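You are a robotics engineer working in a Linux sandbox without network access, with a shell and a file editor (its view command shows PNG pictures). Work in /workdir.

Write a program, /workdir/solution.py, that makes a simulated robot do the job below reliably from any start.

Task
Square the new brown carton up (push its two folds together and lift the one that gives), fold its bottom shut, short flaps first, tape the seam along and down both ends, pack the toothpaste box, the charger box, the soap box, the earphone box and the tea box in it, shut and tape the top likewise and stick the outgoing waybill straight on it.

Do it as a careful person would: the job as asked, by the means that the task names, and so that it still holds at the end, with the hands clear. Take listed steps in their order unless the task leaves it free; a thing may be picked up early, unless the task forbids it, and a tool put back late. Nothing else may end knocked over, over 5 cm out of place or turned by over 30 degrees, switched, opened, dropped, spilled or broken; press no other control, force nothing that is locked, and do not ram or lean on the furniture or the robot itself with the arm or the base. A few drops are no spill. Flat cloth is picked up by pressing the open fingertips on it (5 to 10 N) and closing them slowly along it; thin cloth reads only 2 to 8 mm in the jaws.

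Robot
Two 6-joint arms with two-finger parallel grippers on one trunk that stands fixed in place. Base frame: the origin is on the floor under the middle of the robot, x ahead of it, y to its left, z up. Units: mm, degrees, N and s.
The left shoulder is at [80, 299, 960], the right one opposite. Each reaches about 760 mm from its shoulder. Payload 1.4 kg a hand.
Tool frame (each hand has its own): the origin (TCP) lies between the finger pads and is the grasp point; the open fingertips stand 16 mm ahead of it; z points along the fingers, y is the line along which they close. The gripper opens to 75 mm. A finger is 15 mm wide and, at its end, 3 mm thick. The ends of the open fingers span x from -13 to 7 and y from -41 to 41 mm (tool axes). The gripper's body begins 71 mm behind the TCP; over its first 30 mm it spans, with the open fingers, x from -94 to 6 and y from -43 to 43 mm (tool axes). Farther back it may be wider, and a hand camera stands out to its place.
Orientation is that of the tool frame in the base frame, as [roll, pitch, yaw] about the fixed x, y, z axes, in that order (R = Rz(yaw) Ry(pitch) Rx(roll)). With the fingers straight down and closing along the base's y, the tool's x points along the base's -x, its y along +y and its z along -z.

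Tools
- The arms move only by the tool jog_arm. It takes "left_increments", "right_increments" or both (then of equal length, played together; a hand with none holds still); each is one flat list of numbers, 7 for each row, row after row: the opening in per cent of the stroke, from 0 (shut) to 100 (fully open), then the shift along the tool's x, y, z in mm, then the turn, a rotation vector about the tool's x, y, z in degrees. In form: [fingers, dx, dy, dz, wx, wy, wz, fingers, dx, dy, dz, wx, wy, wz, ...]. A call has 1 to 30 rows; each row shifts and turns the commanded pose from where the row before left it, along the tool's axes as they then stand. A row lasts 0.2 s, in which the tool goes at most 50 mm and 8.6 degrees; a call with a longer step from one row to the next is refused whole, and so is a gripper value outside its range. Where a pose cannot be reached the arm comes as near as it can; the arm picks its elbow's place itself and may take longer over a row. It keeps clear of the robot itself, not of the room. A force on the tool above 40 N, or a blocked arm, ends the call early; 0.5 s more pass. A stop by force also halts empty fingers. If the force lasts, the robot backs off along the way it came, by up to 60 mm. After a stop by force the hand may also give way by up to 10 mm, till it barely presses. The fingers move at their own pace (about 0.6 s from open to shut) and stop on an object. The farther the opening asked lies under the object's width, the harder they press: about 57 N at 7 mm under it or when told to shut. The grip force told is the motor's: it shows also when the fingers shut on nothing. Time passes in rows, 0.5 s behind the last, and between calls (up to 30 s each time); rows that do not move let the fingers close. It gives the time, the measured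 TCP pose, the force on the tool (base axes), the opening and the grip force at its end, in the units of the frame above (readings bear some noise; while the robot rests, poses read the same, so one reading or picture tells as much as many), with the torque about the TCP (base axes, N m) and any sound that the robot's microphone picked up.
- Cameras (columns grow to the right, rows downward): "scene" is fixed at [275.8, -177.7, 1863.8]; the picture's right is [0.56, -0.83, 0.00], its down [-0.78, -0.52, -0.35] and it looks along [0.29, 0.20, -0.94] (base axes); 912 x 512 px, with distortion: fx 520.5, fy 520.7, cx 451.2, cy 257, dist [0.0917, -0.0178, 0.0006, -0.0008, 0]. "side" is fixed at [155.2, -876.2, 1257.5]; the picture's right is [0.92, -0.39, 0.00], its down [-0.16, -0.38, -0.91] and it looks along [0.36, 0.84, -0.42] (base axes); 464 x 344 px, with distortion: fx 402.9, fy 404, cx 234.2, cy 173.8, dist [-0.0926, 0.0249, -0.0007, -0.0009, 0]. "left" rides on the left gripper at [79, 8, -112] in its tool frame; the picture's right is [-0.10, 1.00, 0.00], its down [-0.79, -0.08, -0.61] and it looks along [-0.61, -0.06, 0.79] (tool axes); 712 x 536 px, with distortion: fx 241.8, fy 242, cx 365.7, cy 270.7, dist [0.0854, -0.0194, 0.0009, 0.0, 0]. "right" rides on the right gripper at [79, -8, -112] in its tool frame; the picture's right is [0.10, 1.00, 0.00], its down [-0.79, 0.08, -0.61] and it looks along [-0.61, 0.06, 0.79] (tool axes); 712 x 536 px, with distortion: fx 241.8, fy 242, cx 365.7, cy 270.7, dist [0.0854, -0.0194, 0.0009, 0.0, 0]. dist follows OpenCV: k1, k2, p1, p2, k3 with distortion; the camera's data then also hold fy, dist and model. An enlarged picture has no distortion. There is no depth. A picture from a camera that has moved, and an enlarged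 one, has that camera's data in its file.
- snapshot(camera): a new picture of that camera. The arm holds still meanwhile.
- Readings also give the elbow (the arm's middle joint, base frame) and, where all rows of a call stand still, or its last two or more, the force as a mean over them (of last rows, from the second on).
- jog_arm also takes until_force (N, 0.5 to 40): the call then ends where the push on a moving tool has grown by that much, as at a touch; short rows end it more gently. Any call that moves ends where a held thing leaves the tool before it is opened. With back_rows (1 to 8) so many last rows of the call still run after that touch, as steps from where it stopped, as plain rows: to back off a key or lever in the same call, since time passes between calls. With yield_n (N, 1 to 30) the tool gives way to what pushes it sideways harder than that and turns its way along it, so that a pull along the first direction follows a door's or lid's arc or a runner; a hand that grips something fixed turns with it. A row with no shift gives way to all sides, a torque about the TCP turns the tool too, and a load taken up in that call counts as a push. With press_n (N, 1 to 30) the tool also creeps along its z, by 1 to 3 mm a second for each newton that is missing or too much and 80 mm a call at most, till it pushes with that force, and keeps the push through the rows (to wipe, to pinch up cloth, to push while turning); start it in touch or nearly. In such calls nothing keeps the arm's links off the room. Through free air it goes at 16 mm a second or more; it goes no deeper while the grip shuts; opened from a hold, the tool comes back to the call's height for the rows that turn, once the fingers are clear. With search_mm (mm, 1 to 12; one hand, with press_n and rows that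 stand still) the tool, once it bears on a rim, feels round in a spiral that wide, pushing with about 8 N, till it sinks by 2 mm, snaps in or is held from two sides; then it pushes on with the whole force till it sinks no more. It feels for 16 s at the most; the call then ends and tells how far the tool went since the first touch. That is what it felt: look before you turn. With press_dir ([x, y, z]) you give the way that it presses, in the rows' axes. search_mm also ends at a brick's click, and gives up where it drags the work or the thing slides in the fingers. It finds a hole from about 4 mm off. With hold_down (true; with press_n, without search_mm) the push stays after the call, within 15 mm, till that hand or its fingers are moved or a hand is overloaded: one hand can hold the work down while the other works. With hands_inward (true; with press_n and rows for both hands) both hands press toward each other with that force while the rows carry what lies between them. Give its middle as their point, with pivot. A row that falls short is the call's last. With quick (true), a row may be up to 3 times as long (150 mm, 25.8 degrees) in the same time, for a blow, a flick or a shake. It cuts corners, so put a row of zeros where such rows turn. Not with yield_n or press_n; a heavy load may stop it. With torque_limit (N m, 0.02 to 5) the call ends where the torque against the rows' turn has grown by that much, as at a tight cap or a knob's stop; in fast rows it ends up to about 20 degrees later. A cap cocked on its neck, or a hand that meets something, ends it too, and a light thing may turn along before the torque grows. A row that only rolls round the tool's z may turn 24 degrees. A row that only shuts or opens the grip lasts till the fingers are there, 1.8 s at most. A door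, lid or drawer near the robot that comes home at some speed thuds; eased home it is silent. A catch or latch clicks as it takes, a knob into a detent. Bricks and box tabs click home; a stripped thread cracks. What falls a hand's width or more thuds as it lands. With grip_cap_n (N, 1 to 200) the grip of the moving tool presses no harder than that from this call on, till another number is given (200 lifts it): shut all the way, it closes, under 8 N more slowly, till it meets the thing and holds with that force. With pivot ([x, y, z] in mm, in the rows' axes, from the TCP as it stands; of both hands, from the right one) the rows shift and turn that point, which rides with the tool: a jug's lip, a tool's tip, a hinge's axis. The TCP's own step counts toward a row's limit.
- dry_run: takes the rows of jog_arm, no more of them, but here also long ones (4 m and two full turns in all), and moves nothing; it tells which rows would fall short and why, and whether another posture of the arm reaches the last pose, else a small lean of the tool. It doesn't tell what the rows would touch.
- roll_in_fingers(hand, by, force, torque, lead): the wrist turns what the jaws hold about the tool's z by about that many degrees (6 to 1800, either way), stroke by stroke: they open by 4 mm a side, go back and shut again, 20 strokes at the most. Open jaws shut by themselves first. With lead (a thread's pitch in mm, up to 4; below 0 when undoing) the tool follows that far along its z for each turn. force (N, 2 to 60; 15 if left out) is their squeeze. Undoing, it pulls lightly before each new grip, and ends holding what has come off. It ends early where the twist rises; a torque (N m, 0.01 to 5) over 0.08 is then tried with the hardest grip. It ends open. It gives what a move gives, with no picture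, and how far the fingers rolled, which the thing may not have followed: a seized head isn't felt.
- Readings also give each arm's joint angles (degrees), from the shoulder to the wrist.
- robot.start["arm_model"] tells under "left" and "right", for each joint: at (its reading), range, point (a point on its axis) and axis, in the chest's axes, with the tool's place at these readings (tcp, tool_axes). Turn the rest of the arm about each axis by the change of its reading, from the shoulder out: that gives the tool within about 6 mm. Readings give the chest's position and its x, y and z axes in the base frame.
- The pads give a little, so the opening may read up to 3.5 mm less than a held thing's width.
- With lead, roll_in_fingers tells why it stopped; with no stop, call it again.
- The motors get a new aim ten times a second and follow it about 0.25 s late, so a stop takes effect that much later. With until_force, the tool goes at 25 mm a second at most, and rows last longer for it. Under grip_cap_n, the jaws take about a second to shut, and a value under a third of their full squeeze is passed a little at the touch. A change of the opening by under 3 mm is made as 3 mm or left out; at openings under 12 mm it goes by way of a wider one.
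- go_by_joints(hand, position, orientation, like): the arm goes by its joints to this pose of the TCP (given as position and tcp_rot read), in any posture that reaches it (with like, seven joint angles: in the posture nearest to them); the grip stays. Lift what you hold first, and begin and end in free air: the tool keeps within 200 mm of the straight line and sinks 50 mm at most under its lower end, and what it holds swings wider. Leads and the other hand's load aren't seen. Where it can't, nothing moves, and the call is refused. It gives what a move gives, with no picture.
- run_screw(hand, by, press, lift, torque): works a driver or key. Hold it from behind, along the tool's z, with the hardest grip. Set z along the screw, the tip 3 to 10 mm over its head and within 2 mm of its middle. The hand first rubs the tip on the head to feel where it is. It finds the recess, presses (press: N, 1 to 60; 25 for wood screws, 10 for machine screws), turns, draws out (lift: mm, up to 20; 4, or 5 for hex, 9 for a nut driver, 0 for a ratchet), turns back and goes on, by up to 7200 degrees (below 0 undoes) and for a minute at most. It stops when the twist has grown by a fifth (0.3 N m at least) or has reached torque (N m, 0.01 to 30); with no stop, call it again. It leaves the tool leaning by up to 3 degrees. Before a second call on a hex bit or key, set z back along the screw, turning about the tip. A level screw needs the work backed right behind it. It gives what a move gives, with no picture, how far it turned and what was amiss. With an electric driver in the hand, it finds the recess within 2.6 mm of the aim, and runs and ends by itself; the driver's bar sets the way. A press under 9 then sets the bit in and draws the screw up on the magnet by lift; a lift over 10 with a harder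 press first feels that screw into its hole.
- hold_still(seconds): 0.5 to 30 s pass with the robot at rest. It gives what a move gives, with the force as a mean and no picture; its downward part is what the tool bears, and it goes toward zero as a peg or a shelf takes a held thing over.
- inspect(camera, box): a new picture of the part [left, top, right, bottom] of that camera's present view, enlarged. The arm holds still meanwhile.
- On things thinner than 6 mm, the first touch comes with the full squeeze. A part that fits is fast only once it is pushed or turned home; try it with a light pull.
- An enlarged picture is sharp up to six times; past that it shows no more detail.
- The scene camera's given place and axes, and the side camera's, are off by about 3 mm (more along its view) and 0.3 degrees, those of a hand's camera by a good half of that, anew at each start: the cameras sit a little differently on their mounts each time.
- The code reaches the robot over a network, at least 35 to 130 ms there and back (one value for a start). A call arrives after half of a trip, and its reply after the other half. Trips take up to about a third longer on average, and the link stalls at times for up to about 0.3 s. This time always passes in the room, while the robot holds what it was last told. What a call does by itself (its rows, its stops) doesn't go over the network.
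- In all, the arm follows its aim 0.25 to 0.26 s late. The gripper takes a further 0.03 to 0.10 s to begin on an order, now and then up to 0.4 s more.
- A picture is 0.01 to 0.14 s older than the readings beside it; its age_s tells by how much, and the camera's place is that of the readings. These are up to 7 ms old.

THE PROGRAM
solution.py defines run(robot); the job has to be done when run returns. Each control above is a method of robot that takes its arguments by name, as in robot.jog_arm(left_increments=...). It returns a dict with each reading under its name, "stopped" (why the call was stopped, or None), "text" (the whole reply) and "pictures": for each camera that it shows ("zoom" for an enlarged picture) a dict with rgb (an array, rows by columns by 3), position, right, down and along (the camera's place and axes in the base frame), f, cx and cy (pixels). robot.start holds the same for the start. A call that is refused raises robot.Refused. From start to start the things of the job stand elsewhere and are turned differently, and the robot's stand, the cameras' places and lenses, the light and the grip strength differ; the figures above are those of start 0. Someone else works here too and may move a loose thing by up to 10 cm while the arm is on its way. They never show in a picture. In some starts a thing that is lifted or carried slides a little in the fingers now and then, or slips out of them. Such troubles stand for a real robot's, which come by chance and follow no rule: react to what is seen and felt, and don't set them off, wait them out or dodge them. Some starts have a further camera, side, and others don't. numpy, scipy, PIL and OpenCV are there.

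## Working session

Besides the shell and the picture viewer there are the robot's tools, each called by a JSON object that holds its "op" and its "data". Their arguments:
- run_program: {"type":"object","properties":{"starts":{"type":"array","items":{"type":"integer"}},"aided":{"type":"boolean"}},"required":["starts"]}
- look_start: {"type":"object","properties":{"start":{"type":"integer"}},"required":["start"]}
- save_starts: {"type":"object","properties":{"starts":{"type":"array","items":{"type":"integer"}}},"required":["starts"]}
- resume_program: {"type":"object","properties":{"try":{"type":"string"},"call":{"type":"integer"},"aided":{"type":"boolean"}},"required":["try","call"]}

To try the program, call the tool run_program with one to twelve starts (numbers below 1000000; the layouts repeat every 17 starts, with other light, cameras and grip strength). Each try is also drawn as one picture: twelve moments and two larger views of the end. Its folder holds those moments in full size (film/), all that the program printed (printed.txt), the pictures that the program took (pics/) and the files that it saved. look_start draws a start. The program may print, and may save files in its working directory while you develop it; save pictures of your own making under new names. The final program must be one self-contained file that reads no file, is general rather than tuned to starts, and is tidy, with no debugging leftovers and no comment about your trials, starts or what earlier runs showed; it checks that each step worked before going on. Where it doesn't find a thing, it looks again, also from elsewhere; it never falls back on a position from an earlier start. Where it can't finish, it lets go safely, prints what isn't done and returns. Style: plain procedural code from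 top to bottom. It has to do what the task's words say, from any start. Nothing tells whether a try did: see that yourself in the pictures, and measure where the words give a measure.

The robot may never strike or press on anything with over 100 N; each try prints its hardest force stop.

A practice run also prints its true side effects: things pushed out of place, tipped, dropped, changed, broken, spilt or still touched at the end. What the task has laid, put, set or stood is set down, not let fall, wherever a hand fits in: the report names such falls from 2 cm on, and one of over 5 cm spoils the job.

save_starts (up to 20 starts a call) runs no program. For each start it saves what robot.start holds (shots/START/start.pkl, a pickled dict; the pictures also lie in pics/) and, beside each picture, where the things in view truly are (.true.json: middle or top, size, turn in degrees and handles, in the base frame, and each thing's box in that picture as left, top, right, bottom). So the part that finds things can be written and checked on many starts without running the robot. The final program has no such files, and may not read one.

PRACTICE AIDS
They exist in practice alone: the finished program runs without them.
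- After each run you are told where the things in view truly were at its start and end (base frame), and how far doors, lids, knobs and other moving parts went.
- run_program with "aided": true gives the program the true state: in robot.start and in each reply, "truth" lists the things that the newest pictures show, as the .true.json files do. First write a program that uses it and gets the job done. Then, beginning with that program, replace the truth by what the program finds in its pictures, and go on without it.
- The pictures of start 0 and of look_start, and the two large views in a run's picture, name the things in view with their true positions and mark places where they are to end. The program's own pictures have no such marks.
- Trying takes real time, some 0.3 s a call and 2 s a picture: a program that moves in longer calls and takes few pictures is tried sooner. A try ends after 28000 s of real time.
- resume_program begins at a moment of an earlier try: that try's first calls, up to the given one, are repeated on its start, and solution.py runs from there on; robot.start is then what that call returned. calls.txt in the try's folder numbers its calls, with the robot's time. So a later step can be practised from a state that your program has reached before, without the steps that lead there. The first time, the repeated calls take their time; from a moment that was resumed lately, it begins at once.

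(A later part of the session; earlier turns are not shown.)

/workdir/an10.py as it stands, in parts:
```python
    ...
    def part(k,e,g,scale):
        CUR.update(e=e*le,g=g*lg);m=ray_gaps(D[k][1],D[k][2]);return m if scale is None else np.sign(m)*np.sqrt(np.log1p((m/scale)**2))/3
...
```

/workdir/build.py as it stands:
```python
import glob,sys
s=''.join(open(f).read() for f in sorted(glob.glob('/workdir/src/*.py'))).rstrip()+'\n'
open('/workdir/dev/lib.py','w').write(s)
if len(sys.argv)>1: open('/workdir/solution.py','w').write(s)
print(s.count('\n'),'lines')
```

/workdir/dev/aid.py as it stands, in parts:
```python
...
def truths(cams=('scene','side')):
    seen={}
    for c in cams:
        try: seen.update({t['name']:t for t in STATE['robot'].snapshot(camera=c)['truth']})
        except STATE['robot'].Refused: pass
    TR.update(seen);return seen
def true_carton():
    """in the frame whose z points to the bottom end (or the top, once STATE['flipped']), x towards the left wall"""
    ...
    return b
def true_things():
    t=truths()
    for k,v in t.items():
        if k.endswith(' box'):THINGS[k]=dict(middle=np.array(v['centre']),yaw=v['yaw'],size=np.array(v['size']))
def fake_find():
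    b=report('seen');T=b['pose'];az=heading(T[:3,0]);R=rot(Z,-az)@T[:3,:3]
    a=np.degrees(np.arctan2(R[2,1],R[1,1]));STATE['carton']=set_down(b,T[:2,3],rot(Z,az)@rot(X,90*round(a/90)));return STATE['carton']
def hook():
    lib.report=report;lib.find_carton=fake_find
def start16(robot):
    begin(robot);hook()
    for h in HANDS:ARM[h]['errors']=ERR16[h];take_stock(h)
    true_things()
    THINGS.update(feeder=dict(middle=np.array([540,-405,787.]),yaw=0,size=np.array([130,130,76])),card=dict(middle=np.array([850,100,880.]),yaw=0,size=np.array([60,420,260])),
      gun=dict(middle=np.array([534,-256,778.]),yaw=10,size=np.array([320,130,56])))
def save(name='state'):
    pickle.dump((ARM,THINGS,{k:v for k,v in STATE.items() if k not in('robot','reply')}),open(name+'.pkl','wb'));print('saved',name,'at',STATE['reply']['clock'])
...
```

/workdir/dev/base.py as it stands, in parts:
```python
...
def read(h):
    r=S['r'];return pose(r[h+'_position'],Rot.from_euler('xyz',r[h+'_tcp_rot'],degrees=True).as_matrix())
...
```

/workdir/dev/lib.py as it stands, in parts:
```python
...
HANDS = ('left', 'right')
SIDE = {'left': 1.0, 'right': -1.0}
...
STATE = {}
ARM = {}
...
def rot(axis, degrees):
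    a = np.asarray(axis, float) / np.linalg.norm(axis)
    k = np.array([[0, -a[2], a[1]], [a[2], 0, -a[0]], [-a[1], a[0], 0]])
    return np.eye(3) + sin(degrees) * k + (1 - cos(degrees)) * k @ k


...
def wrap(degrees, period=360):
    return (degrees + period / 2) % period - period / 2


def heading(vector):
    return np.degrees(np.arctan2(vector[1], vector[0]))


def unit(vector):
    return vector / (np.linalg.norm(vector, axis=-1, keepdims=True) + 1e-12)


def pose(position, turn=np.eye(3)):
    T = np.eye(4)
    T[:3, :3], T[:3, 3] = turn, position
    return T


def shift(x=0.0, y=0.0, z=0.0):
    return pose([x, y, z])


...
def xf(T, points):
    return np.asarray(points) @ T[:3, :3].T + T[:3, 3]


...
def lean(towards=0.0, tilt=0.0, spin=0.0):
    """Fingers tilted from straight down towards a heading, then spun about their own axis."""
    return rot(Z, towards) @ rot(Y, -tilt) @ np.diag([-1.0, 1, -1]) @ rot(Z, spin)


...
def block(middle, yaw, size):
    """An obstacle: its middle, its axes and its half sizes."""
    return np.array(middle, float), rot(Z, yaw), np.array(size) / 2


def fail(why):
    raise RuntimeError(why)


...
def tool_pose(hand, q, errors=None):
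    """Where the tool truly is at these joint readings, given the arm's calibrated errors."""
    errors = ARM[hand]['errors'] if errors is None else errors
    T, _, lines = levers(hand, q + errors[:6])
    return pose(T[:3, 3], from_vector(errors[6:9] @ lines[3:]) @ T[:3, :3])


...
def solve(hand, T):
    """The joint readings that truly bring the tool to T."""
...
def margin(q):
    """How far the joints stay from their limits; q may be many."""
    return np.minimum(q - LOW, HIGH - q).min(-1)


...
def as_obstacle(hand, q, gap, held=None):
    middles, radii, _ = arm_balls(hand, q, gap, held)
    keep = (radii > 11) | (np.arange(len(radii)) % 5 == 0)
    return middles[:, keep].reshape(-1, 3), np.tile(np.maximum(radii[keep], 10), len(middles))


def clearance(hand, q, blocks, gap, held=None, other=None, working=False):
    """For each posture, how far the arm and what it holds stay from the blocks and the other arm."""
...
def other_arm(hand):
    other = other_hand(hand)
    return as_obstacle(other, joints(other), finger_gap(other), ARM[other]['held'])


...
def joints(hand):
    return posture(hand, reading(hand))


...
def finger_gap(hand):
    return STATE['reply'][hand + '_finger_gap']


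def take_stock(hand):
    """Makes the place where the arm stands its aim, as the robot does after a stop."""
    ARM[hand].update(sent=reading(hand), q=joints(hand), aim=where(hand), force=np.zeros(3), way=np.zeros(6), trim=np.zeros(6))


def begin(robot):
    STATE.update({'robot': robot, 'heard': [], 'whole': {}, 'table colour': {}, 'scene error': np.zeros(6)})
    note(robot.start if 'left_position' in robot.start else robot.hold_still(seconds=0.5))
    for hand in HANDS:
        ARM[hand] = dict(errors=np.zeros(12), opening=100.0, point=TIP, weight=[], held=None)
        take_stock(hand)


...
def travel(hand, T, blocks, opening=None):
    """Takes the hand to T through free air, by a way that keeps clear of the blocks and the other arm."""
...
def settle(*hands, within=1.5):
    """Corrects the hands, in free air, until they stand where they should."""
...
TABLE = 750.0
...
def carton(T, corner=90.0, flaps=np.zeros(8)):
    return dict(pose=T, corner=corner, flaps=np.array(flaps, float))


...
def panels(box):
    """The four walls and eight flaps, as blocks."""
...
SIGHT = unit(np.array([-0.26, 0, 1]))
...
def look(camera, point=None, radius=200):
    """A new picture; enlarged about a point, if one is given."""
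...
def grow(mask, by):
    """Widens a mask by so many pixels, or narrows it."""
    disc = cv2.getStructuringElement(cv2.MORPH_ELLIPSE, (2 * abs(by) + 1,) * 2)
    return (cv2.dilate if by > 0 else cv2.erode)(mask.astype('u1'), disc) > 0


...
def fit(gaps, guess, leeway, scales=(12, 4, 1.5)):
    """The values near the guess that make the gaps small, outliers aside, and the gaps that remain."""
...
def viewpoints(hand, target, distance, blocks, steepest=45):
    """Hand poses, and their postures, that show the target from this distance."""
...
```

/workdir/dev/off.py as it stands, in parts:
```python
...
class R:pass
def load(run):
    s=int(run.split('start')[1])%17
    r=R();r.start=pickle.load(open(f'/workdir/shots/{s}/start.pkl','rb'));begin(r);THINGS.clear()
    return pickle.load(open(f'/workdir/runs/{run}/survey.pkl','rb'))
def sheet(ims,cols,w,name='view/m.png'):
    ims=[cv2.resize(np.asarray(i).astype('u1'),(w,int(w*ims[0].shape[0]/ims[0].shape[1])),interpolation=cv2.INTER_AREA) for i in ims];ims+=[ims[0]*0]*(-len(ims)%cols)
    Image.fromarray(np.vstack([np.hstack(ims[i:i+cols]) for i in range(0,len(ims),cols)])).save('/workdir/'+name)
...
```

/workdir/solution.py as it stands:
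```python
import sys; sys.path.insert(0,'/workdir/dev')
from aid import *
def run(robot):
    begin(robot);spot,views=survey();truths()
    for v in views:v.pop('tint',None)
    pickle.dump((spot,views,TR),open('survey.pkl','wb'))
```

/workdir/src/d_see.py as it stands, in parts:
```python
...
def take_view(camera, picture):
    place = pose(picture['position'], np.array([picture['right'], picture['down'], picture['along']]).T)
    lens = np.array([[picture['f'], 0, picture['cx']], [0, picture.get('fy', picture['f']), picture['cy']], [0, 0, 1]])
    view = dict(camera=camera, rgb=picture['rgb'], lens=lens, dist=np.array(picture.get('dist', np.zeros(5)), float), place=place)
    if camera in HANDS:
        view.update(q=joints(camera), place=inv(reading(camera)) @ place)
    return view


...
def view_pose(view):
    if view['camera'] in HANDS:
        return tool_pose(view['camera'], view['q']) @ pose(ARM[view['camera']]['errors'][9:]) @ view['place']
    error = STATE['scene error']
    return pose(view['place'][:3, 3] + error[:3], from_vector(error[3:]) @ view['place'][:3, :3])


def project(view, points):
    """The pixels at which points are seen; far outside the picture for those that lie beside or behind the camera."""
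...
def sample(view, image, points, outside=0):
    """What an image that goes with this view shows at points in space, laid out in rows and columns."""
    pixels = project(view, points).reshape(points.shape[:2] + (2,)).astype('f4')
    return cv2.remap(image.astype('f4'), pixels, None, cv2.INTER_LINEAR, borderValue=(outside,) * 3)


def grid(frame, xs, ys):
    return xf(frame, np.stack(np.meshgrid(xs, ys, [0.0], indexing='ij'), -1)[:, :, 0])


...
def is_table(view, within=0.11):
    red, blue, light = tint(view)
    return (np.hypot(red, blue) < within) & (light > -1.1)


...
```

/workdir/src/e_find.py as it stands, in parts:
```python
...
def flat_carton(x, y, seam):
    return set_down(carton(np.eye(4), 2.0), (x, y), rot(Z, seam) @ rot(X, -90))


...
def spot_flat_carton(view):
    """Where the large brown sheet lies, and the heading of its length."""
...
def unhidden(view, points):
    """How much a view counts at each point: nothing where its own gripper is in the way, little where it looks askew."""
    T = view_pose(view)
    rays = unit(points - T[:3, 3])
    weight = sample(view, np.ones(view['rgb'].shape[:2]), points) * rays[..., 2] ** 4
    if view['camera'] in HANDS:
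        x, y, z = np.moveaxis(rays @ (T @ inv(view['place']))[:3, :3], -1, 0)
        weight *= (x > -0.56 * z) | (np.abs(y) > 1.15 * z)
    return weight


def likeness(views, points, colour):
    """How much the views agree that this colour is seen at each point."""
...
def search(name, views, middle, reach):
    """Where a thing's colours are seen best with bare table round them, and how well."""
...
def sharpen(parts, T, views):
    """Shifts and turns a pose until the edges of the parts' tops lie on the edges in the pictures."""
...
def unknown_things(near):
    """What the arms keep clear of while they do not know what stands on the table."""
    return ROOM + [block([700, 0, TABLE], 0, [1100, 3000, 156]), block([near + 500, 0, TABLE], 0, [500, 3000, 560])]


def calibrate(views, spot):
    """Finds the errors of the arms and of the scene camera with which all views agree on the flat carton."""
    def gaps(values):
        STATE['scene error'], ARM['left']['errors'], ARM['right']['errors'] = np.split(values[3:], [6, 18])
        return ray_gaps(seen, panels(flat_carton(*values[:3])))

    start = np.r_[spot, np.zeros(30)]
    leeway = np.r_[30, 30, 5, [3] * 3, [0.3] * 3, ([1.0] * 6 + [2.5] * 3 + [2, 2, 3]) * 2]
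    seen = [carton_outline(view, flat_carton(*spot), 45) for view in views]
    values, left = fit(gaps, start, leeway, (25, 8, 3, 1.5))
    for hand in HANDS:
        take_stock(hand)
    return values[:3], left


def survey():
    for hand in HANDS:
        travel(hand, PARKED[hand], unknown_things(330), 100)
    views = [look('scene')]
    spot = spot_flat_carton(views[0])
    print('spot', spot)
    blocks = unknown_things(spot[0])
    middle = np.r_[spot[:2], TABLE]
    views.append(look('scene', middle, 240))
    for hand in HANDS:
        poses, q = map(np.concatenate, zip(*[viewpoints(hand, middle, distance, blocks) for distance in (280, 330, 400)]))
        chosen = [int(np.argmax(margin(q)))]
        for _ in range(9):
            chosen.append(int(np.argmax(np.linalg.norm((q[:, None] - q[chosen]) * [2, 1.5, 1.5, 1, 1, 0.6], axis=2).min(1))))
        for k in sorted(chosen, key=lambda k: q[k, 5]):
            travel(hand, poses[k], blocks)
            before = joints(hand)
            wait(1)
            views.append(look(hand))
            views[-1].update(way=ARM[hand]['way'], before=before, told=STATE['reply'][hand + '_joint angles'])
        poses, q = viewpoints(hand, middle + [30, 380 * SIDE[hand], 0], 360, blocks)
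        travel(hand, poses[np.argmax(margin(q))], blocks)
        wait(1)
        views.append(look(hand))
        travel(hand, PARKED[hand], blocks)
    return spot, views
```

View /workdir/start0/pics/000_scene.png

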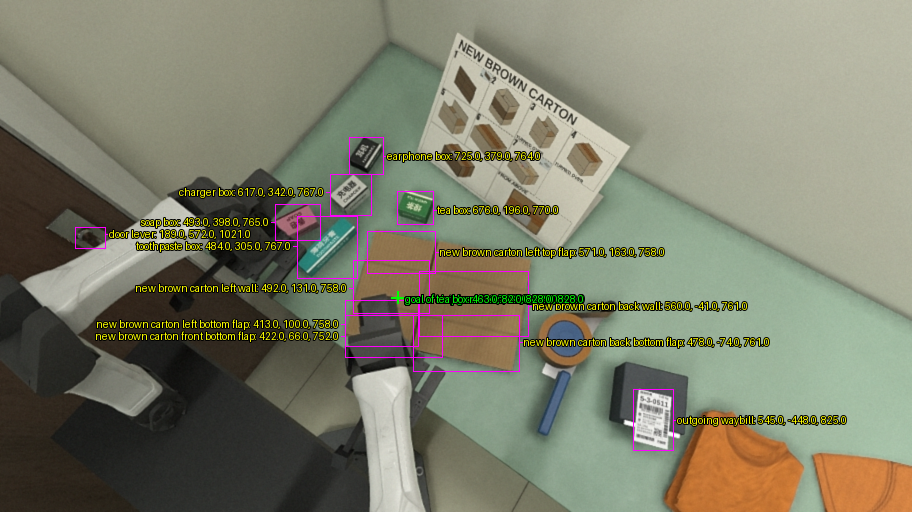

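```bash
cd /workdir; cat t5.py; cat an13.py; cat runs/045_start16/solution.py 2>/dev/null || ls runs | tail -20
```

```text
import sys; sys.path.insert(0,'/workdir/dev')
from lib import *
import itertools,time
np.set_printoptions(precision=0,suppress=True,linewidth=170)
ROBOT=[block([0,0,860],0,[256,880,64]),block([-50,0,1300],0,[70,70,900])]+[block([60,y,940],0,[100,100,120]) for y in(300,-300)]
ROOM=ROBOT+[block([700,0,700],0,[1100,3000,100]),block([500,730,1000],0,[1500,300,1000]),block([170,530,1021],0,[130,90,40])]
ROLLER=np.array([230.,-34,0])
GUN_BALLS=np.array([(x,0,0,18) for x in(-50,-20,10,50)]+[(124.5+30*np.cos(a),27.4+30*np.sin(a),0,32) for a in np.arange(6)*1.047]+[(x,-25,z,16) for x in(170,200,228) for z in(-14,14)])
def grasp(beta,flip,x=42,z=-3): return pose([x,0,z],rot(Y,-beta)@np.diag([-1.,1,-1])@rot(Z,180*flip))
def gun_at(s,z,a,side=0): return placed([s,side,z+LID],rot(Y,a)@np.array([-Z,-X,Y]).T,ROLLER)
def gballs(H): return np.c_[xf(inv(H),GUN_BALLS[:,:3]),GUN_BALLS[:,3]]
def site(x,y,az,up,fl=(0,0,0,0)): return carton(pose([x,y,804 if up else 876],rot(Z,az)),90,list(fl)+[90*up]*4)
def pick(hand,opts,f,*a,**k):
    sc=rate(hand,[f(*o) for o in opts],*a,**k);i=sc.argmax();return sc[i],opts[i]
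P=lambda *a:list(itertools.product(*a))
ST=[(-150,-50,0),(-125,0,0),(-100,12,3),(0,12,25),(60,12,38),(110,12,48),(126,-10,50),(126,-55,50),(126,-55,36)]
def tape(C):
    r=[]
    for b in(0,10,20,30,40):
        H=grasp(b,1);r.append((rate('right',[[C['pose']@gun_at(*s)@H for s in ST]],ROOM,22,gballs(H))[0],b))
    return max(r)
def short(C,h):
    k=int(h=='right');az=heading(C['pose'][:3,0])+180*(1-k);B=panels(C);B=[b for i,b in enumerate(B) if i!=4+k and i!=5-k]
    def f(d,t,s): return [on_face(C['pose']@flap_frame(k,p),lean(az+d,t,s),(0,58)) for p in(-15,60,100,135)]
    return pick(h,P(range(-60,61,15),(15,25,35,45),range(-45,46,15)),f,ROOM+B,0)
def long_(C,h):
    k=3 if h=='left' else 2;az=heading(C['pose'][:3,0])
    def f(d,t,s): return [on_face(C['pose']@flap_frame(k,p),lean(d,t,s),(0,55)) for p in(-20,40,90)]
    opts=P(np.arange(-75,76,15)+az+(90 if k==3 else -90),(30,40,50,60),range(-60,61,30))
    sc=rate(h,[f(*o) for o in opts],ROOM,0)
    for j,p in enumerate((-20,40,90)):
        B=panels({**C,'flaps':np.r_[90,90,p,p,C['flaps'][4:]]});sc=np.minimum(sc,rate(h,[[f(*o)[j]] for o in opts],B,0))
    i=sc.argmax();return sc[i],opts[i]
if __name__=='__main__':
  for az in(110,120,130,140):
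    print('az',az)
    for x in(360,410,460):
      for y in(-40,10):
        o=[]
        for up in(0,1):
            C=site(x,y,az,up);o+=['T%d/%d'%tape(C)]+['%s%d%s'%(n,r[0],np.array(r[1])) for n,r in(('sl',short(C,'left')),('sr',short(C,'right')),('Ll',long_(C,'left')))]+['|']
        print(x,y,*o)
import sys; sys.path.insert(0,'/workdir/dev')
from off import *
CAL={};ims=[]
for run in('047_start5','047_start11','047_start16','046_start9','046_start0'):
    spot,views,tr=load(run);c=tr['new brown carton'];true=np.r_[np.array(c['centre'][:2])-75*rot(Z,c['yaw']+180)[:2,0],c['yaw']+180]
    p,g=calibrate(views[1:],spot);CAL[run]=(p,STATE['scene error'],{h:ARM[h]['errors'] for h in HANDS})
    print(run,p-true,np.median(abs(g)).round(2));t=time.time();B=[]
    for n in SHAPES:
        sc,T=search(n,views,(p[0]+60,p[1]+(200 if n in BOXES else -380)),(280,330 if n in BOXES else 200));T2=sharpen(SHAPES[n],T,views)
        k={'gun':'blue tape gun','feeder':'outgoing waybill'}.get(n,n);at={'gun':[93.9,16.4,0],'feeder':[-36,0,0]}.get(n,[0,0,0])
        e=lambda T:np.r_[(xf(T,at)-tr[k]['centre'])[:2],wrap(heading(T[:,0])-tr[k]['yaw']-90*(n=='feeder'),180)].round() if k in tr else ''
        print('  ',n[:5],'%.2f'%sc,e(T2),end='');B+=[block(xf(T2,[*a['at'],a['size'][2]]),heading(T2[:,0]),[*a['size'][:2],0]) for a in SHAPES[n]]
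    print(' %.1f s'%(time.time()-t));ims+=[overlay(views[-1],B)[:330]]
pickle.dump(CAL,open('view/cal.pkl','wb'));sheet(ims[:4],2,712)
import sys; sys.path.insert(0,'/workdir/dev')
from aid import *
def run(robot):
    start16(robot);first=[1]
    def trial(rroll,lroll,lpitch,forces,down=4):
        box=STATE['carton']=true_carton();yaw,corner=seam_heading(box)-90,box['corner']
        F = pose(box['pose'][:3, 3] * [1, 1, 0] + TABLE * Z, rot(Z, yaw)) @ shift(0, (LENGTH + WIDTH * cos(corner)) / 2);along=F[:3,1]
        L=lambda s,up:F@placed([0,-s,up],rot(Y,-lpitch)@rot(X,-lroll)@lean(),TIP-3*Y)
        P=TIP+3*Y
        R=lambda s,up:F@placed([0,-s-370,up],rot(X,rroll)@lean(),P)
        if first:follow(30,openings={'left':0,'right':0},left=L(-12,35),right=R(12,35));first.clear()
        follow(10,left=L(-10,10),right=R(10,10));settle('left','right')
        follow(6,left=L(-8,0),right=R(9,-4));follow(10,left=(L(-8,3),-down*Z),right=(R(9,0),-3*Z))
        zz=lambda:'(%.1f %.1f | %.1f %.1f)'%(*(xf(inv(F)@where('left'),TIP-3*Y)[1:]),*(xf(inv(F)@where('right'),P)[1:]+[370,0]))
        o=[zz()]
        follow(6,left=(L(0,3),-6*along-down*Z),right=(R(3,0),6*along-4*Z));o+=[zz()]
        for f in forces:
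            rf=min(f,17)*along-f*0.6*Z
            ok=follow(10,left=(L(0,3),-f*along-down*Z),right=(R(3,0),rf));o+=['F%d'%f,zz()]
            if not ok:break
            ok=follow(6,left=(L(0,28),-f*along),right=(R(3,0),rf))
            b=true_carton();o+=['th %.1f xz %.0f'%(b['corner'],100*b['pose'][2,0]),zz(),(posture('left',ARM['left']['sent'])-joints('left'))[3:5],'\n']
            if b['corner']>3 or not ok:break
        print(rroll,lroll,lpitch,*o)
        follow(10,left=(L(0,3),-3*along-down*Z),right=(R(3,0),3*along-3*Z))
        follow(10,left=L(-10,8),right=R(10,8))
        b=true_carton();print('rest',b['corner'])
        if b['corner']>2.1:
            follow(20,right=[R(12,60),R(-40,60),R(-40,10)]);follow(10,right=(R(-40,8),-8*Z));wait(10);follow(20,right=[R(-40,50),R(12,50)]);print('reset',true_carton()['corner'])
    fs=(15,18,21,24,27,30)
    trial(5,35,0,fs);trial(5,45,0,fs);trial(0,35,15,fs)
    report('end')
```

```bash
cd /workdir; cat runs/037_start16/solution.py; cat runs/038_start16/solution.py; cat t7.py | head -80
```

```text
import sys; sys.path.insert(0,'/workdir/dev')
from aid import *
def run(robot):
    resume(robot);exp.S['r']=STATE['reply']
    T,th,fl=report('free');m=exp.midof(T,th)[:2];az=heading(T[:3,1]);D=rot(Z,az);O=np.r_[m,929]
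    H=grasp(20,1,42);hold_gun(H)
    R=lean(az+180,40);p=O+D@[45,0,0]
    ARM['left'].update(sent=exp.push('left',exp.tip(p,R),[0,0,-15]),opening=55,force=np.array([0,0,-15.]))
    ARM['right']['sent']=exp.with_gun(gun_at(m,929,az,-170,-45,0),H)
    def roller(): return D.T@(xf(where('right')@inv(H),ROLLER)-O)
    def show(tag):
        G=where('right')@inv(H);print(tag,roller(),(D.T@G[:3,0]*100).round(),ARM['right']['trim'],STATE['heard']);STATE['heard'].clear()
    def check():
        report('');g=gun_truth();G=where('right')@inv(H)
        if g:print('   true-model',D.T@(g['centre']-xf(G,[93.9,16.4,0])),g['tilt'])
    def step(s,z,a,n=None,F=0,gain=0.8):
        n=None if n is None else D@unit(np.array([n[0],0,n[1]],float))
        follow(8,3,right=(gun_at(m,929,az,s,z,a,5)@H,np.zeros(3) if n is None else F*n));trim('right',n,gain);show('%d %d'%(s,z))
    step(-145,-50,0);settle('right');show('settled')
    step(-123,-50,0,(1,0),3);step(-123,-50,0,(1,0),5);w=roller()[0]
    for z in(-30,-10):step(w,z,0,(1,0),5)
    for z in(2,8,14,20,26):
        step(w,z,0,(1,0),4,0.5)
        if roller()[0]>w+7:break
    shots('a',[520,10,930],110,('side',))
    step(w+20,z,0,None,0,0)
    step(w+22,14,2,(0,-1),4,0.5);step(w+26,14,2,(0,-1),8,0.5);top=roller()[2]
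    if abs(top-14)<8 and roller()[0]>w+10:
        for s in(-75,-55,-35):step(s,top,(s+115)/5,(0,-1),8)
    check();shots('b',[520,10,930],110,('side','scene'));save()
import sys; sys.path.insert(0,'/workdir/dev')
from aid import *
def run(robot):
    restore(robot,'/workdir/runs/037_start16/state.pkl');exp.S['r']=STATE['reply']
    T,th,fl=report('free');m=exp.midof(T,th)[:2];az=heading(T[:3,1]);D=rot(Z,az);O=np.r_[m,929]
    H=grasp(20,1,42);hold_gun(H)
    def roller(): return D.T@(xf(where('right')@inv(H),ROLLER)-O)
    def show(tag):
        G=where('right')@inv(H);print(tag,roller(),(D.T@G[:3,0]*100).round(),ARM['right']['trim'],STATE['heard']);STATE['heard'].clear()
    def check():
        report('');g=gun_truth();G=where('right')@inv(H)
        if g:print('   true-model',D.T@(g['centre']-xf(G,[93.9,16.4,0])),g['tilt'])
    def step(s,z,a,n=None,F=0,gain=0.8):
        n=None if n is None else D@unit(np.array([n[0],0,n[1]],float))
        follow(8,3,right=(gun_at(m,929,az,s,z,a,5)@H,np.zeros(3) if n is None else F*n));trim('right',n,gain);show('%d %d'%(s,z))
    L=ARM['left']['aim'];follow(10,left=[L,shift(0,0,70)@L]);report('left off')
    travel('left',pose([150,450,1010],lean(60)),things())
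    top=roller()[2]
    for s in(-5,25,55,85):step(s,top,(s+115)/4.5,(0,-1),8)
    check()
    for s in(100,110,118,126,134,142):
        step(s,top,48,(0,-1),4,0.5)
        if roller()[2]<top-7:break
    check();shots('a',[400,140,930],130,('side',))
    s=roller()[0]
    for z in(-15,-30,-45,-55):step(s-3+z/10,z,50,None,0,0.6)
    check();shots('b',[400,140,900],130,('side',));save()
from t5 import *
def roll_way(box,spot,az1,by,lift=20,n=5):
    T=box['pose'];az0=heading(T[:3,0]);R0=rot(Z,-az0)@T[:3,:3]
    at=lambda t,l:set_down(box,T[:2,3]*(1-t)+np.array(spot)*t,rot(Z,az0+(az1-az0)*t)@rot(X,by*t)@R0,l)
    return [box]+[at(t,lift) for t in np.linspace(0,1,n)]+[at(1,0)]
def squeeze(h,way,show=False):
    k=int(h=='right');box=way[0];W=wall_frame(k,box['corner'])
    opts=P((20,30,40,50),range(0,360,15),(1,-1))
    def rel(g,psi,f):
        d=rot(Y,psi)@X;return on_face(W,W[:3,:3]@axes(-Y*cos(g)+d*sin(g),f*np.cross(Y,d)),(0,0),55)
    G=np.array([rel(*o) for o in opts]);C=np.array([b['pose'] for b in way])
    ways=C[None]@G[:,None]
    sc=np.minimum(rate(h,ways,ROOM,55),rate(h,ways[:,:1],panels(box),55));i=sc.argmax()
    return int(sc[i]),opts[i]
def pinch_at(k,fold,corner,alpha,flip,along=0,reach=55): return flap_frame(k,fold,corner)@pose([along,BOARD/2,reach],rot(Y,alpha)@axes(-Z,flip*Y))
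def pinch(h,way,k):
    opts=P(range(-60,61,15),(1,-1),(-40,0,40));box=way[0]
    G=np.array([pinch_at(k,-5,box['corner'],*o) for o in opts]);C=np.array([b['pose'] for b in way]);ways=C[None]@G[:,None]
    ways=np.concatenate([ways[:,:1]@shift(0,0,-50),ways,ways[:,-1:]@shift(0,0,-45)],1)
    sc=rate(h,ways,ROOM,40);i=sc.argmax();return int(sc[i]),opts[i]
def lying(x,y,az,fl): return set_down(carton(np.eye(4),90,fl),(x,y),rot(Z,az)@rot(X,-90))
if __name__=='__main__':
  print('mouth',lying(0,0,90,np.zeros(8))['pose'][:3,2])
  for x,y,az,wx in((302,40,103,380),(340,30,90,390),(350,40,82,390),(364,-20,109,400),(408,0,75,420),(505,30,112,465),(500,30,90,465)):
    way=roll_way(lying(x,y,az,np.zeros(8)),(wx,-25),112,90)
    print(x,y,az,'sq',[squeeze(h,way) for h in HANDS],'pinch',[pinch(h,way,3) for h in HANDS])
  fl=[90]*4+[0]*4
  for wx in(380,420,465):
    b=set_down(carton(np.eye(4),90,fl),(wx,-25),rot(Z,112))
    for az in(90,100,112):
      for by in(90,-90):
        way=roll_way(b,(wx,0),az,by);w2=roll_way(way[-1],(wx,-25),112,by)
        print(wx,az,by,[squeeze(h,way) for h in HANDS],[squeeze(h,w2) for h in HANDS])
    way=roll_way(b,(wx,-25),112,180,n=9);print('180',[squeeze(h,way) for h in HANDS])
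```

```bash
cd /workdir; cat > src/c_room.py <<'EOF'


# ---------------------------------------------------------------- the room

# A thing's parts: where they lie in its frame, their length, width and top, and their colour beside the table's.
SHAPES = {
    'toothpaste box': [dict(at=(0, 0), size=(145, 40, 34), colour=(-0.42, 0.06, -0.1))],
    'charger box': [dict(at=(0, 0), size=(75, 52, 34), colour=(0.14, 0.08, 0.25))],
    'soap box': [dict(at=(0, 0), size=(80, 52, 30), colour=(0.56, 0.24, -0.25))],
    'earphone box': [dict(at=(0, 0), size=(72, 50, 28), colour=(0.14, 0.09, -0.95))],
    'tea box': [dict(at=(0, 0), size=(68, 50, 40), colour=(-0.25, -0.28, -0.25))],
    'gun': [dict(at=(0, 0), size=(130, 22, 43), colour=(-0.3, 0.5, -0.5)),
            dict(at=(124.5, 27.4), size=(108, 108, 52), colour=(0.64, -0.5, -0.25), round=True),
            dict(at=(124.5, 27.4), size=(76, 76, 54), colour=(-0.3, 0.5, -0.4), round=True)],
    'feeder': [dict(at=(0, 0), size=(105, 118, 75), colour=(0.1, 0.17, -0.95)),
               dict(at=(-36, 0), size=(94, 60, 75), colour=(0.14, 0.08, 0.2))],
}
GUN_HEAD = dict(at=(160, -18), size=(168, 60, 52))
BOXES = [name for name in SHAPES if name.endswith('box')]
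THINGS = {}
PARKED = {hand: pose([200, 300 * SIDE[hand], 1010], lean()) for hand in HANDS}
ROOM = [block([0, 0, 860], 0, [256, 880, 64]), block([-50, 0, 1300], 0, [70, 70, 900]),
        block([60, 300, 940], 0, [100, 100, 120]), block([60, -300, 940], 0, [100, 100, 120]),
        block([700, 0, TABLE - 50], 0, [1100, 3000, 100])]


def bulk(name, T):
    """The blocks that a thing fills when it lies at T."""
    parts = SHAPES[name][:2] + [GUN_HEAD] * (name == 'gun')
    return [(xf(T, [*part['at'], part['size'][2] / 2]), T[:3, :3], np.array(part['size']) / 2) for part in parts]


def surroundings(*but):
    """Everything that an arm has to keep clear of, but for the things named."""
    blocks = ROOM + STATE['walls'] + [part for name, T in THINGS.items() if name not in but for part in bulk(name, T)]
    return blocks if 'carton' in but else blocks + panels(STATE['carton'])


def choose(what, options, scores):
    best = int(np.argmax(scores))
    print(what, round(scores[best]), options[best])
    if scores[best] < -2:
        fail(f'no room to {what}')
    return options[best]


def park(hand, opening=None):
    travel(hand, PARKED[hand], surroundings(), opening)


def bring(poses, opening):
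    """Takes both hands to their poses, first the one whose place is the freer."""
    first, second = sorted(poses, key=lambda hand: -clearance(hand, solve(hand, poses[hand]), [], 40, None, other_arm(hand))[0])
    if clearance(first, solve(first, poses[first]), [], 40, None, other_arm(first))[0] < 15:
        park(second)
    for hand in (first, second):
        travel(hand, poses[hand], surroundings(), opening[hand] if isinstance(opening, dict) else opening)
    settle(*poses)
EOF
python - <<'EOF'
import re
p='/workdir/src/d_see.py';s=open(p).read()
s=s.replace("""    view = dict(camera=camera, rgb=picture['rgb'], lens=lens, dist=np.array(picture.get('dist', np.zeros(5)), float), place=place)
""","""    view = dict(camera=camera, rgb=picture['rgb'], lens=lens, dist=np.array(picture.get('dist', np.zeros(5)), float), place=place,
                arms=[as_obstacle(hand, joints(hand), finger_gap(hand), ARM[hand]['held']) for hand in HANDS if hand != camera])
""")
open(p,'w').write(s)
p='/workdir/src/e_find.py';s=open(p).read()
s=s.replace('''    """How much a view counts at each point: nothing where its own gripper is in the way, little where it looks askew."""
    T = view_pose(view)
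    rays = unit(points - T[:3, 3])
    weight = sample(view, np.ones(view['rgb'].shape[:2]), points) * rays[..., 2] ** 4
''','''    """How much a view counts at each point: nothing where an arm is in the way, little where it looks askew."""
    T = view_pose(view)
    rays = unit(points - T[:3, 3])
    clear = np.ones(view['rgb'].shape[:2], 'u1')
    for middles, radii in view['arms']:
        sizes = (radii + 10) * view['lens'][0, 0] / np.linalg.norm(middles - T[:3, 3], axis=1)
        for pixel, size in zip(project(view, middles).astype(int).tolist(), sizes):
            cv2.circle(clear, pixel, int(size), 0, -1)
    weight = sample(view, clear, points) * rays[..., 2] ** 4
''')
open(p,'w').write(s)
EOF
cat > t10.py <<'EOF'
import sys; sys.path.insert(0,'/workdir/dev')
from off import *
ims=[]
for s in range(17):
    r=R();r.start=pickle.load(open(f'/workdir/shots/{s}/start.pkl','rb'));begin(r)
    v=take_view('scene',r.start['pictures']['scene'])
    P=grid(shift(z=TABLE),np.arange(1100,60,-6),np.arange(750,-750,-6))
    im=sample(v,v['rgb'],P);bare=sample(v,is_table(v),P)>.5;w=unhidden(v,P)
    im[bare]=im[bare]*[1,1.3,1];im[w==0]*=[1,.3,.3];ims.append(im.clip(0,255))
sheet(ims,5,250)
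EOF
python build.py; python t10.py
```

```text
967 lines
```

View /workdir/view/m.png

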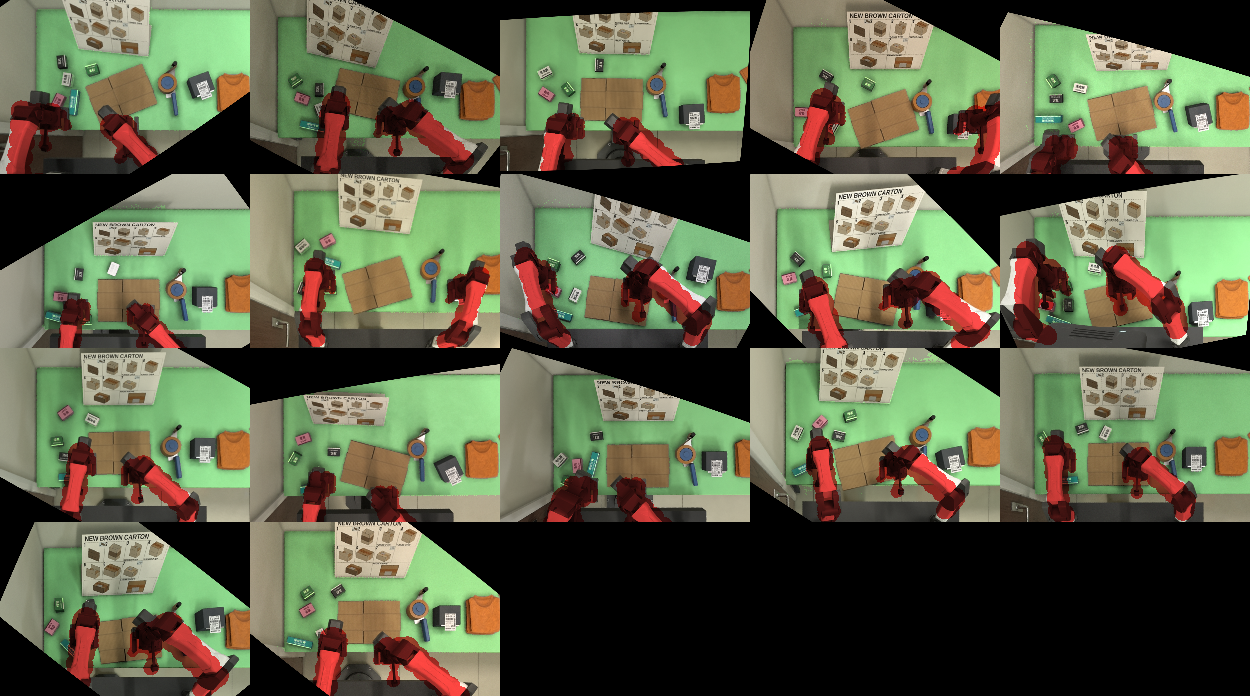

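```bash
cd /workdir; python - <<'EOF'
p='/workdir/src/e_find.py';s=open(p).read()
s=s[:s.index('def survey():')]
s+='''def find_room(views):
    """Finds the table's front edge, the wall with the door on the left, and the card that stands behind the carton."""
    xs, ys = np.arange(100, 1100, 4), np.arange(-500, 700, 4)
    points = grid(shift(z=TABLE), xs, ys)
    bare = likeness(views, points, np.zeros(3)) > 0.3
    front = xs[np.argmax(bare.mean(1) > 0.2)]
    left = ys[::-1][np.argmax(bare[(xs > front) & (xs < front + 400)].mean(0)[::-1] > 0.2)]
    STATE['front'] = front
    STATE['walls'] = [block([500, left + 150, 1000], 0, [1500, 300, 1000]), block([front - 130, left, 1021], 0, [260, 120, 50])]
    x, y = STATE['carton']['pose'][:2, 3]
    solid = grow(grow(~bare & (points[..., 0] > x + 200) & (np.abs(points[..., 1] - y) < 420), -12), 12)
    foot = np.c_[xs[np.argmax(solid, 0)], ys][solid.any(0)]
    near, slope = np.median(foot[np.abs(foot[:, 1] - y) < 100, 0]), 0
    (near, slope), gaps = fit(lambda p: foot[:, 0] - p[0] - p[1] * (foot[:, 1] - y), [near, slope], [100, 0.3], (20, 6))
    foot = foot[np.abs(gaps) < 15]
    yaw = -np.degrees(np.arctan(slope))
    middle = np.r_[(foot[0] + foot[-1]) / 2, TABLE + 135] + rot(Z, yaw) @ X * 85
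    STATE['walls'].append(block(middle, yaw, [170, np.linalg.norm(foot[-1] - foot[0]) + 30, 270]))


def tour(hand, middle, blocks):
    """Pictures of the flat carton from postures that differ as much as they can."""
    poses, q = map(np.concatenate, zip(*[viewpoints(hand, middle, distance, blocks) for distance in (280, 330, 400)]))
    chosen = [int(np.argmax(margin(q)))]
    for _ in range(6):
        chosen.append(int(np.argmax(np.linalg.norm((q[:, None] - q[chosen]) * [2, 1.5, 1.5, 1, 1, 0.6], axis=2).min(1))))
    views = []
    for k in sorted(chosen, key=lambda k: q[k, 5]):
        travel(hand, poses[k], blocks)
        views.append(look(hand))
    return views


def look_from(hand, target, distance, blocks, choice=0):
    """A picture of the target from as straight above as the arm easily gets, or from a lesser choice of place."""
    poses, q = viewpoints(hand, target, distance, blocks)
    if len(poses) == 0:
        return []
    steep = -(poses[:, :3, :3] @ SIGHT)[:, 2]
    order = np.argsort(np.abs(q - ARM[hand]['q']).max(1) / 300 - steep - np.minimum(margin(q), 25) / 200)
    travel(hand, poses[order[7 * choice % len(order)]], blocks)
    return [look(hand)]


def survey():
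    """Calibrates arms and cameras on the flat carton, and finds everything on the table."""
    for hand in HANDS:
        travel(hand, PARKED[hand], unknown_things(330), 100)
    for _ in range(3):
        whole = look('scene')
        spot = spot_flat_carton(whole)
        if spot is not None:
            break
    else:
        fail('the flat carton is not to be seen')
    blocks, middle = unknown_things(spot[0]), np.r_[spot[:2], TABLE]
    close, wide = [look('scene', middle, 240)], [whole]
    for hand in HANDS:
        close += tour(hand, middle, blocks)
        side = middle + [30, 350 * SIDE[hand], 0]
        wide += [look('scene', side, 290)] + look_from(hand, side, 360, blocks)
        travel(hand, PARKED[hand], blocks)
    spot = calibrate(close + wide[2::2], spot)
    STATE['carton'] = flat_carton(*spot)
    find_room(wide)
    for name in SHAPES:
        score, T = search(name, wide, (500, 0), (340, 660))
        print(name, round(score, 2))
        if score > 0.25:
            THINGS[name] = sharpen(SHAPES[name], T, wide)
    STATE['views'] = close, wide
'''
s=s.replace('''    return ROOM + [block([700, 0, TABLE], 0, [1100, 3000, 156]), block([near + 500, 0, TABLE], 0, [500, 3000, 560])]''',
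'''    return ROOM + [block([700, 0, TABLE], 0, [1100, 3000, 156]), block([near + 500, 0, TABLE], 0, [500, 3000, 560]),
                   block([500, 650, 1000], 0, [1500, 300, 1000]), block([100, 500, 1021], 0, [300, 110, 50])]''')
s=s.replace('''    values, left = fit(gaps, start, leeway, (25, 8, 3, 1.5))
    for hand in HANDS:
        take_stock(hand)
    return values[:3], left
''','''    values, left = fit(gaps, start, leeway, (25, 8, 3, 1.5))
    if np.median(np.abs(left)) > 3:
        fail('the cameras do not agree on where the carton lies')
    for hand in HANDS:
        ARM[hand]['aim'] = tool_pose(hand, ARM[hand]['q'])
    return values[:3]
''')
open(p,'w').write(s)
p='/workdir/dev/aid.py';s=open(p).read()
s=s[:s.index('def true_things')]+s[s.index('def fake_find'):]
s=s[:s.index('def start16')]+s[s.index('def save('):]
s=s.replace("def hook():\n    lib.report=report;lib.find_carton=fake_find\n","def hook():\n    lib.report=report\n")
s+='''def check_things():
    tr=truths();o=[]
    for n,T in THINGS.items():
        k={'gun':'blue tape gun','feeder':'outgoing waybill'}.get(n,n);at={'gun':[93.9,16.4,0],'feeder':[-36,0,0]}.get(n,[0,0,0])
        if k in tr:o+=[n[:5],np.r_[(xf(T,at)-tr[k]['centre'])[:2],wrap(heading(T[:,0])-tr[k]['yaw']-90*(n=='feeder'),180)].round().astype(int)]
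    print(*o)
'''
open(p,'w').write(s)
EOF
cat > solution.py <<'EOF'
import sys; sys.path.insert(0,'/workdir/dev')
from aid import *
def run(robot):
    begin(robot);survey();print(STATE['front'],[np.r_[m[:2],h[1]].round() for m,_,h in STATE['walls']]);check_things()
    b=true_carton();print(STATE['carton']['pose'][:3,3]-b['pose'][:3,3],STATE['reply']['clock'],time.process_time())
    for v in sum(STATE['views'],[]):v.pop('tint',None)
    save()
EOF
python build.py; grep -n "^def \|^[A-Z]* =" dev/aid.py | head -30
```

```text
1015 lines
7:def truths(cams=('scene','side')):
13:def true_carton():
27:def report(tag):
31:def fake_find():
34:def hook():
36:def save(name='state'):
38:def restore(robot,path):
40:def _proj(c,P):
43:def shots(name,P,r=200,cams=('side',)):
50:def check_things():
```

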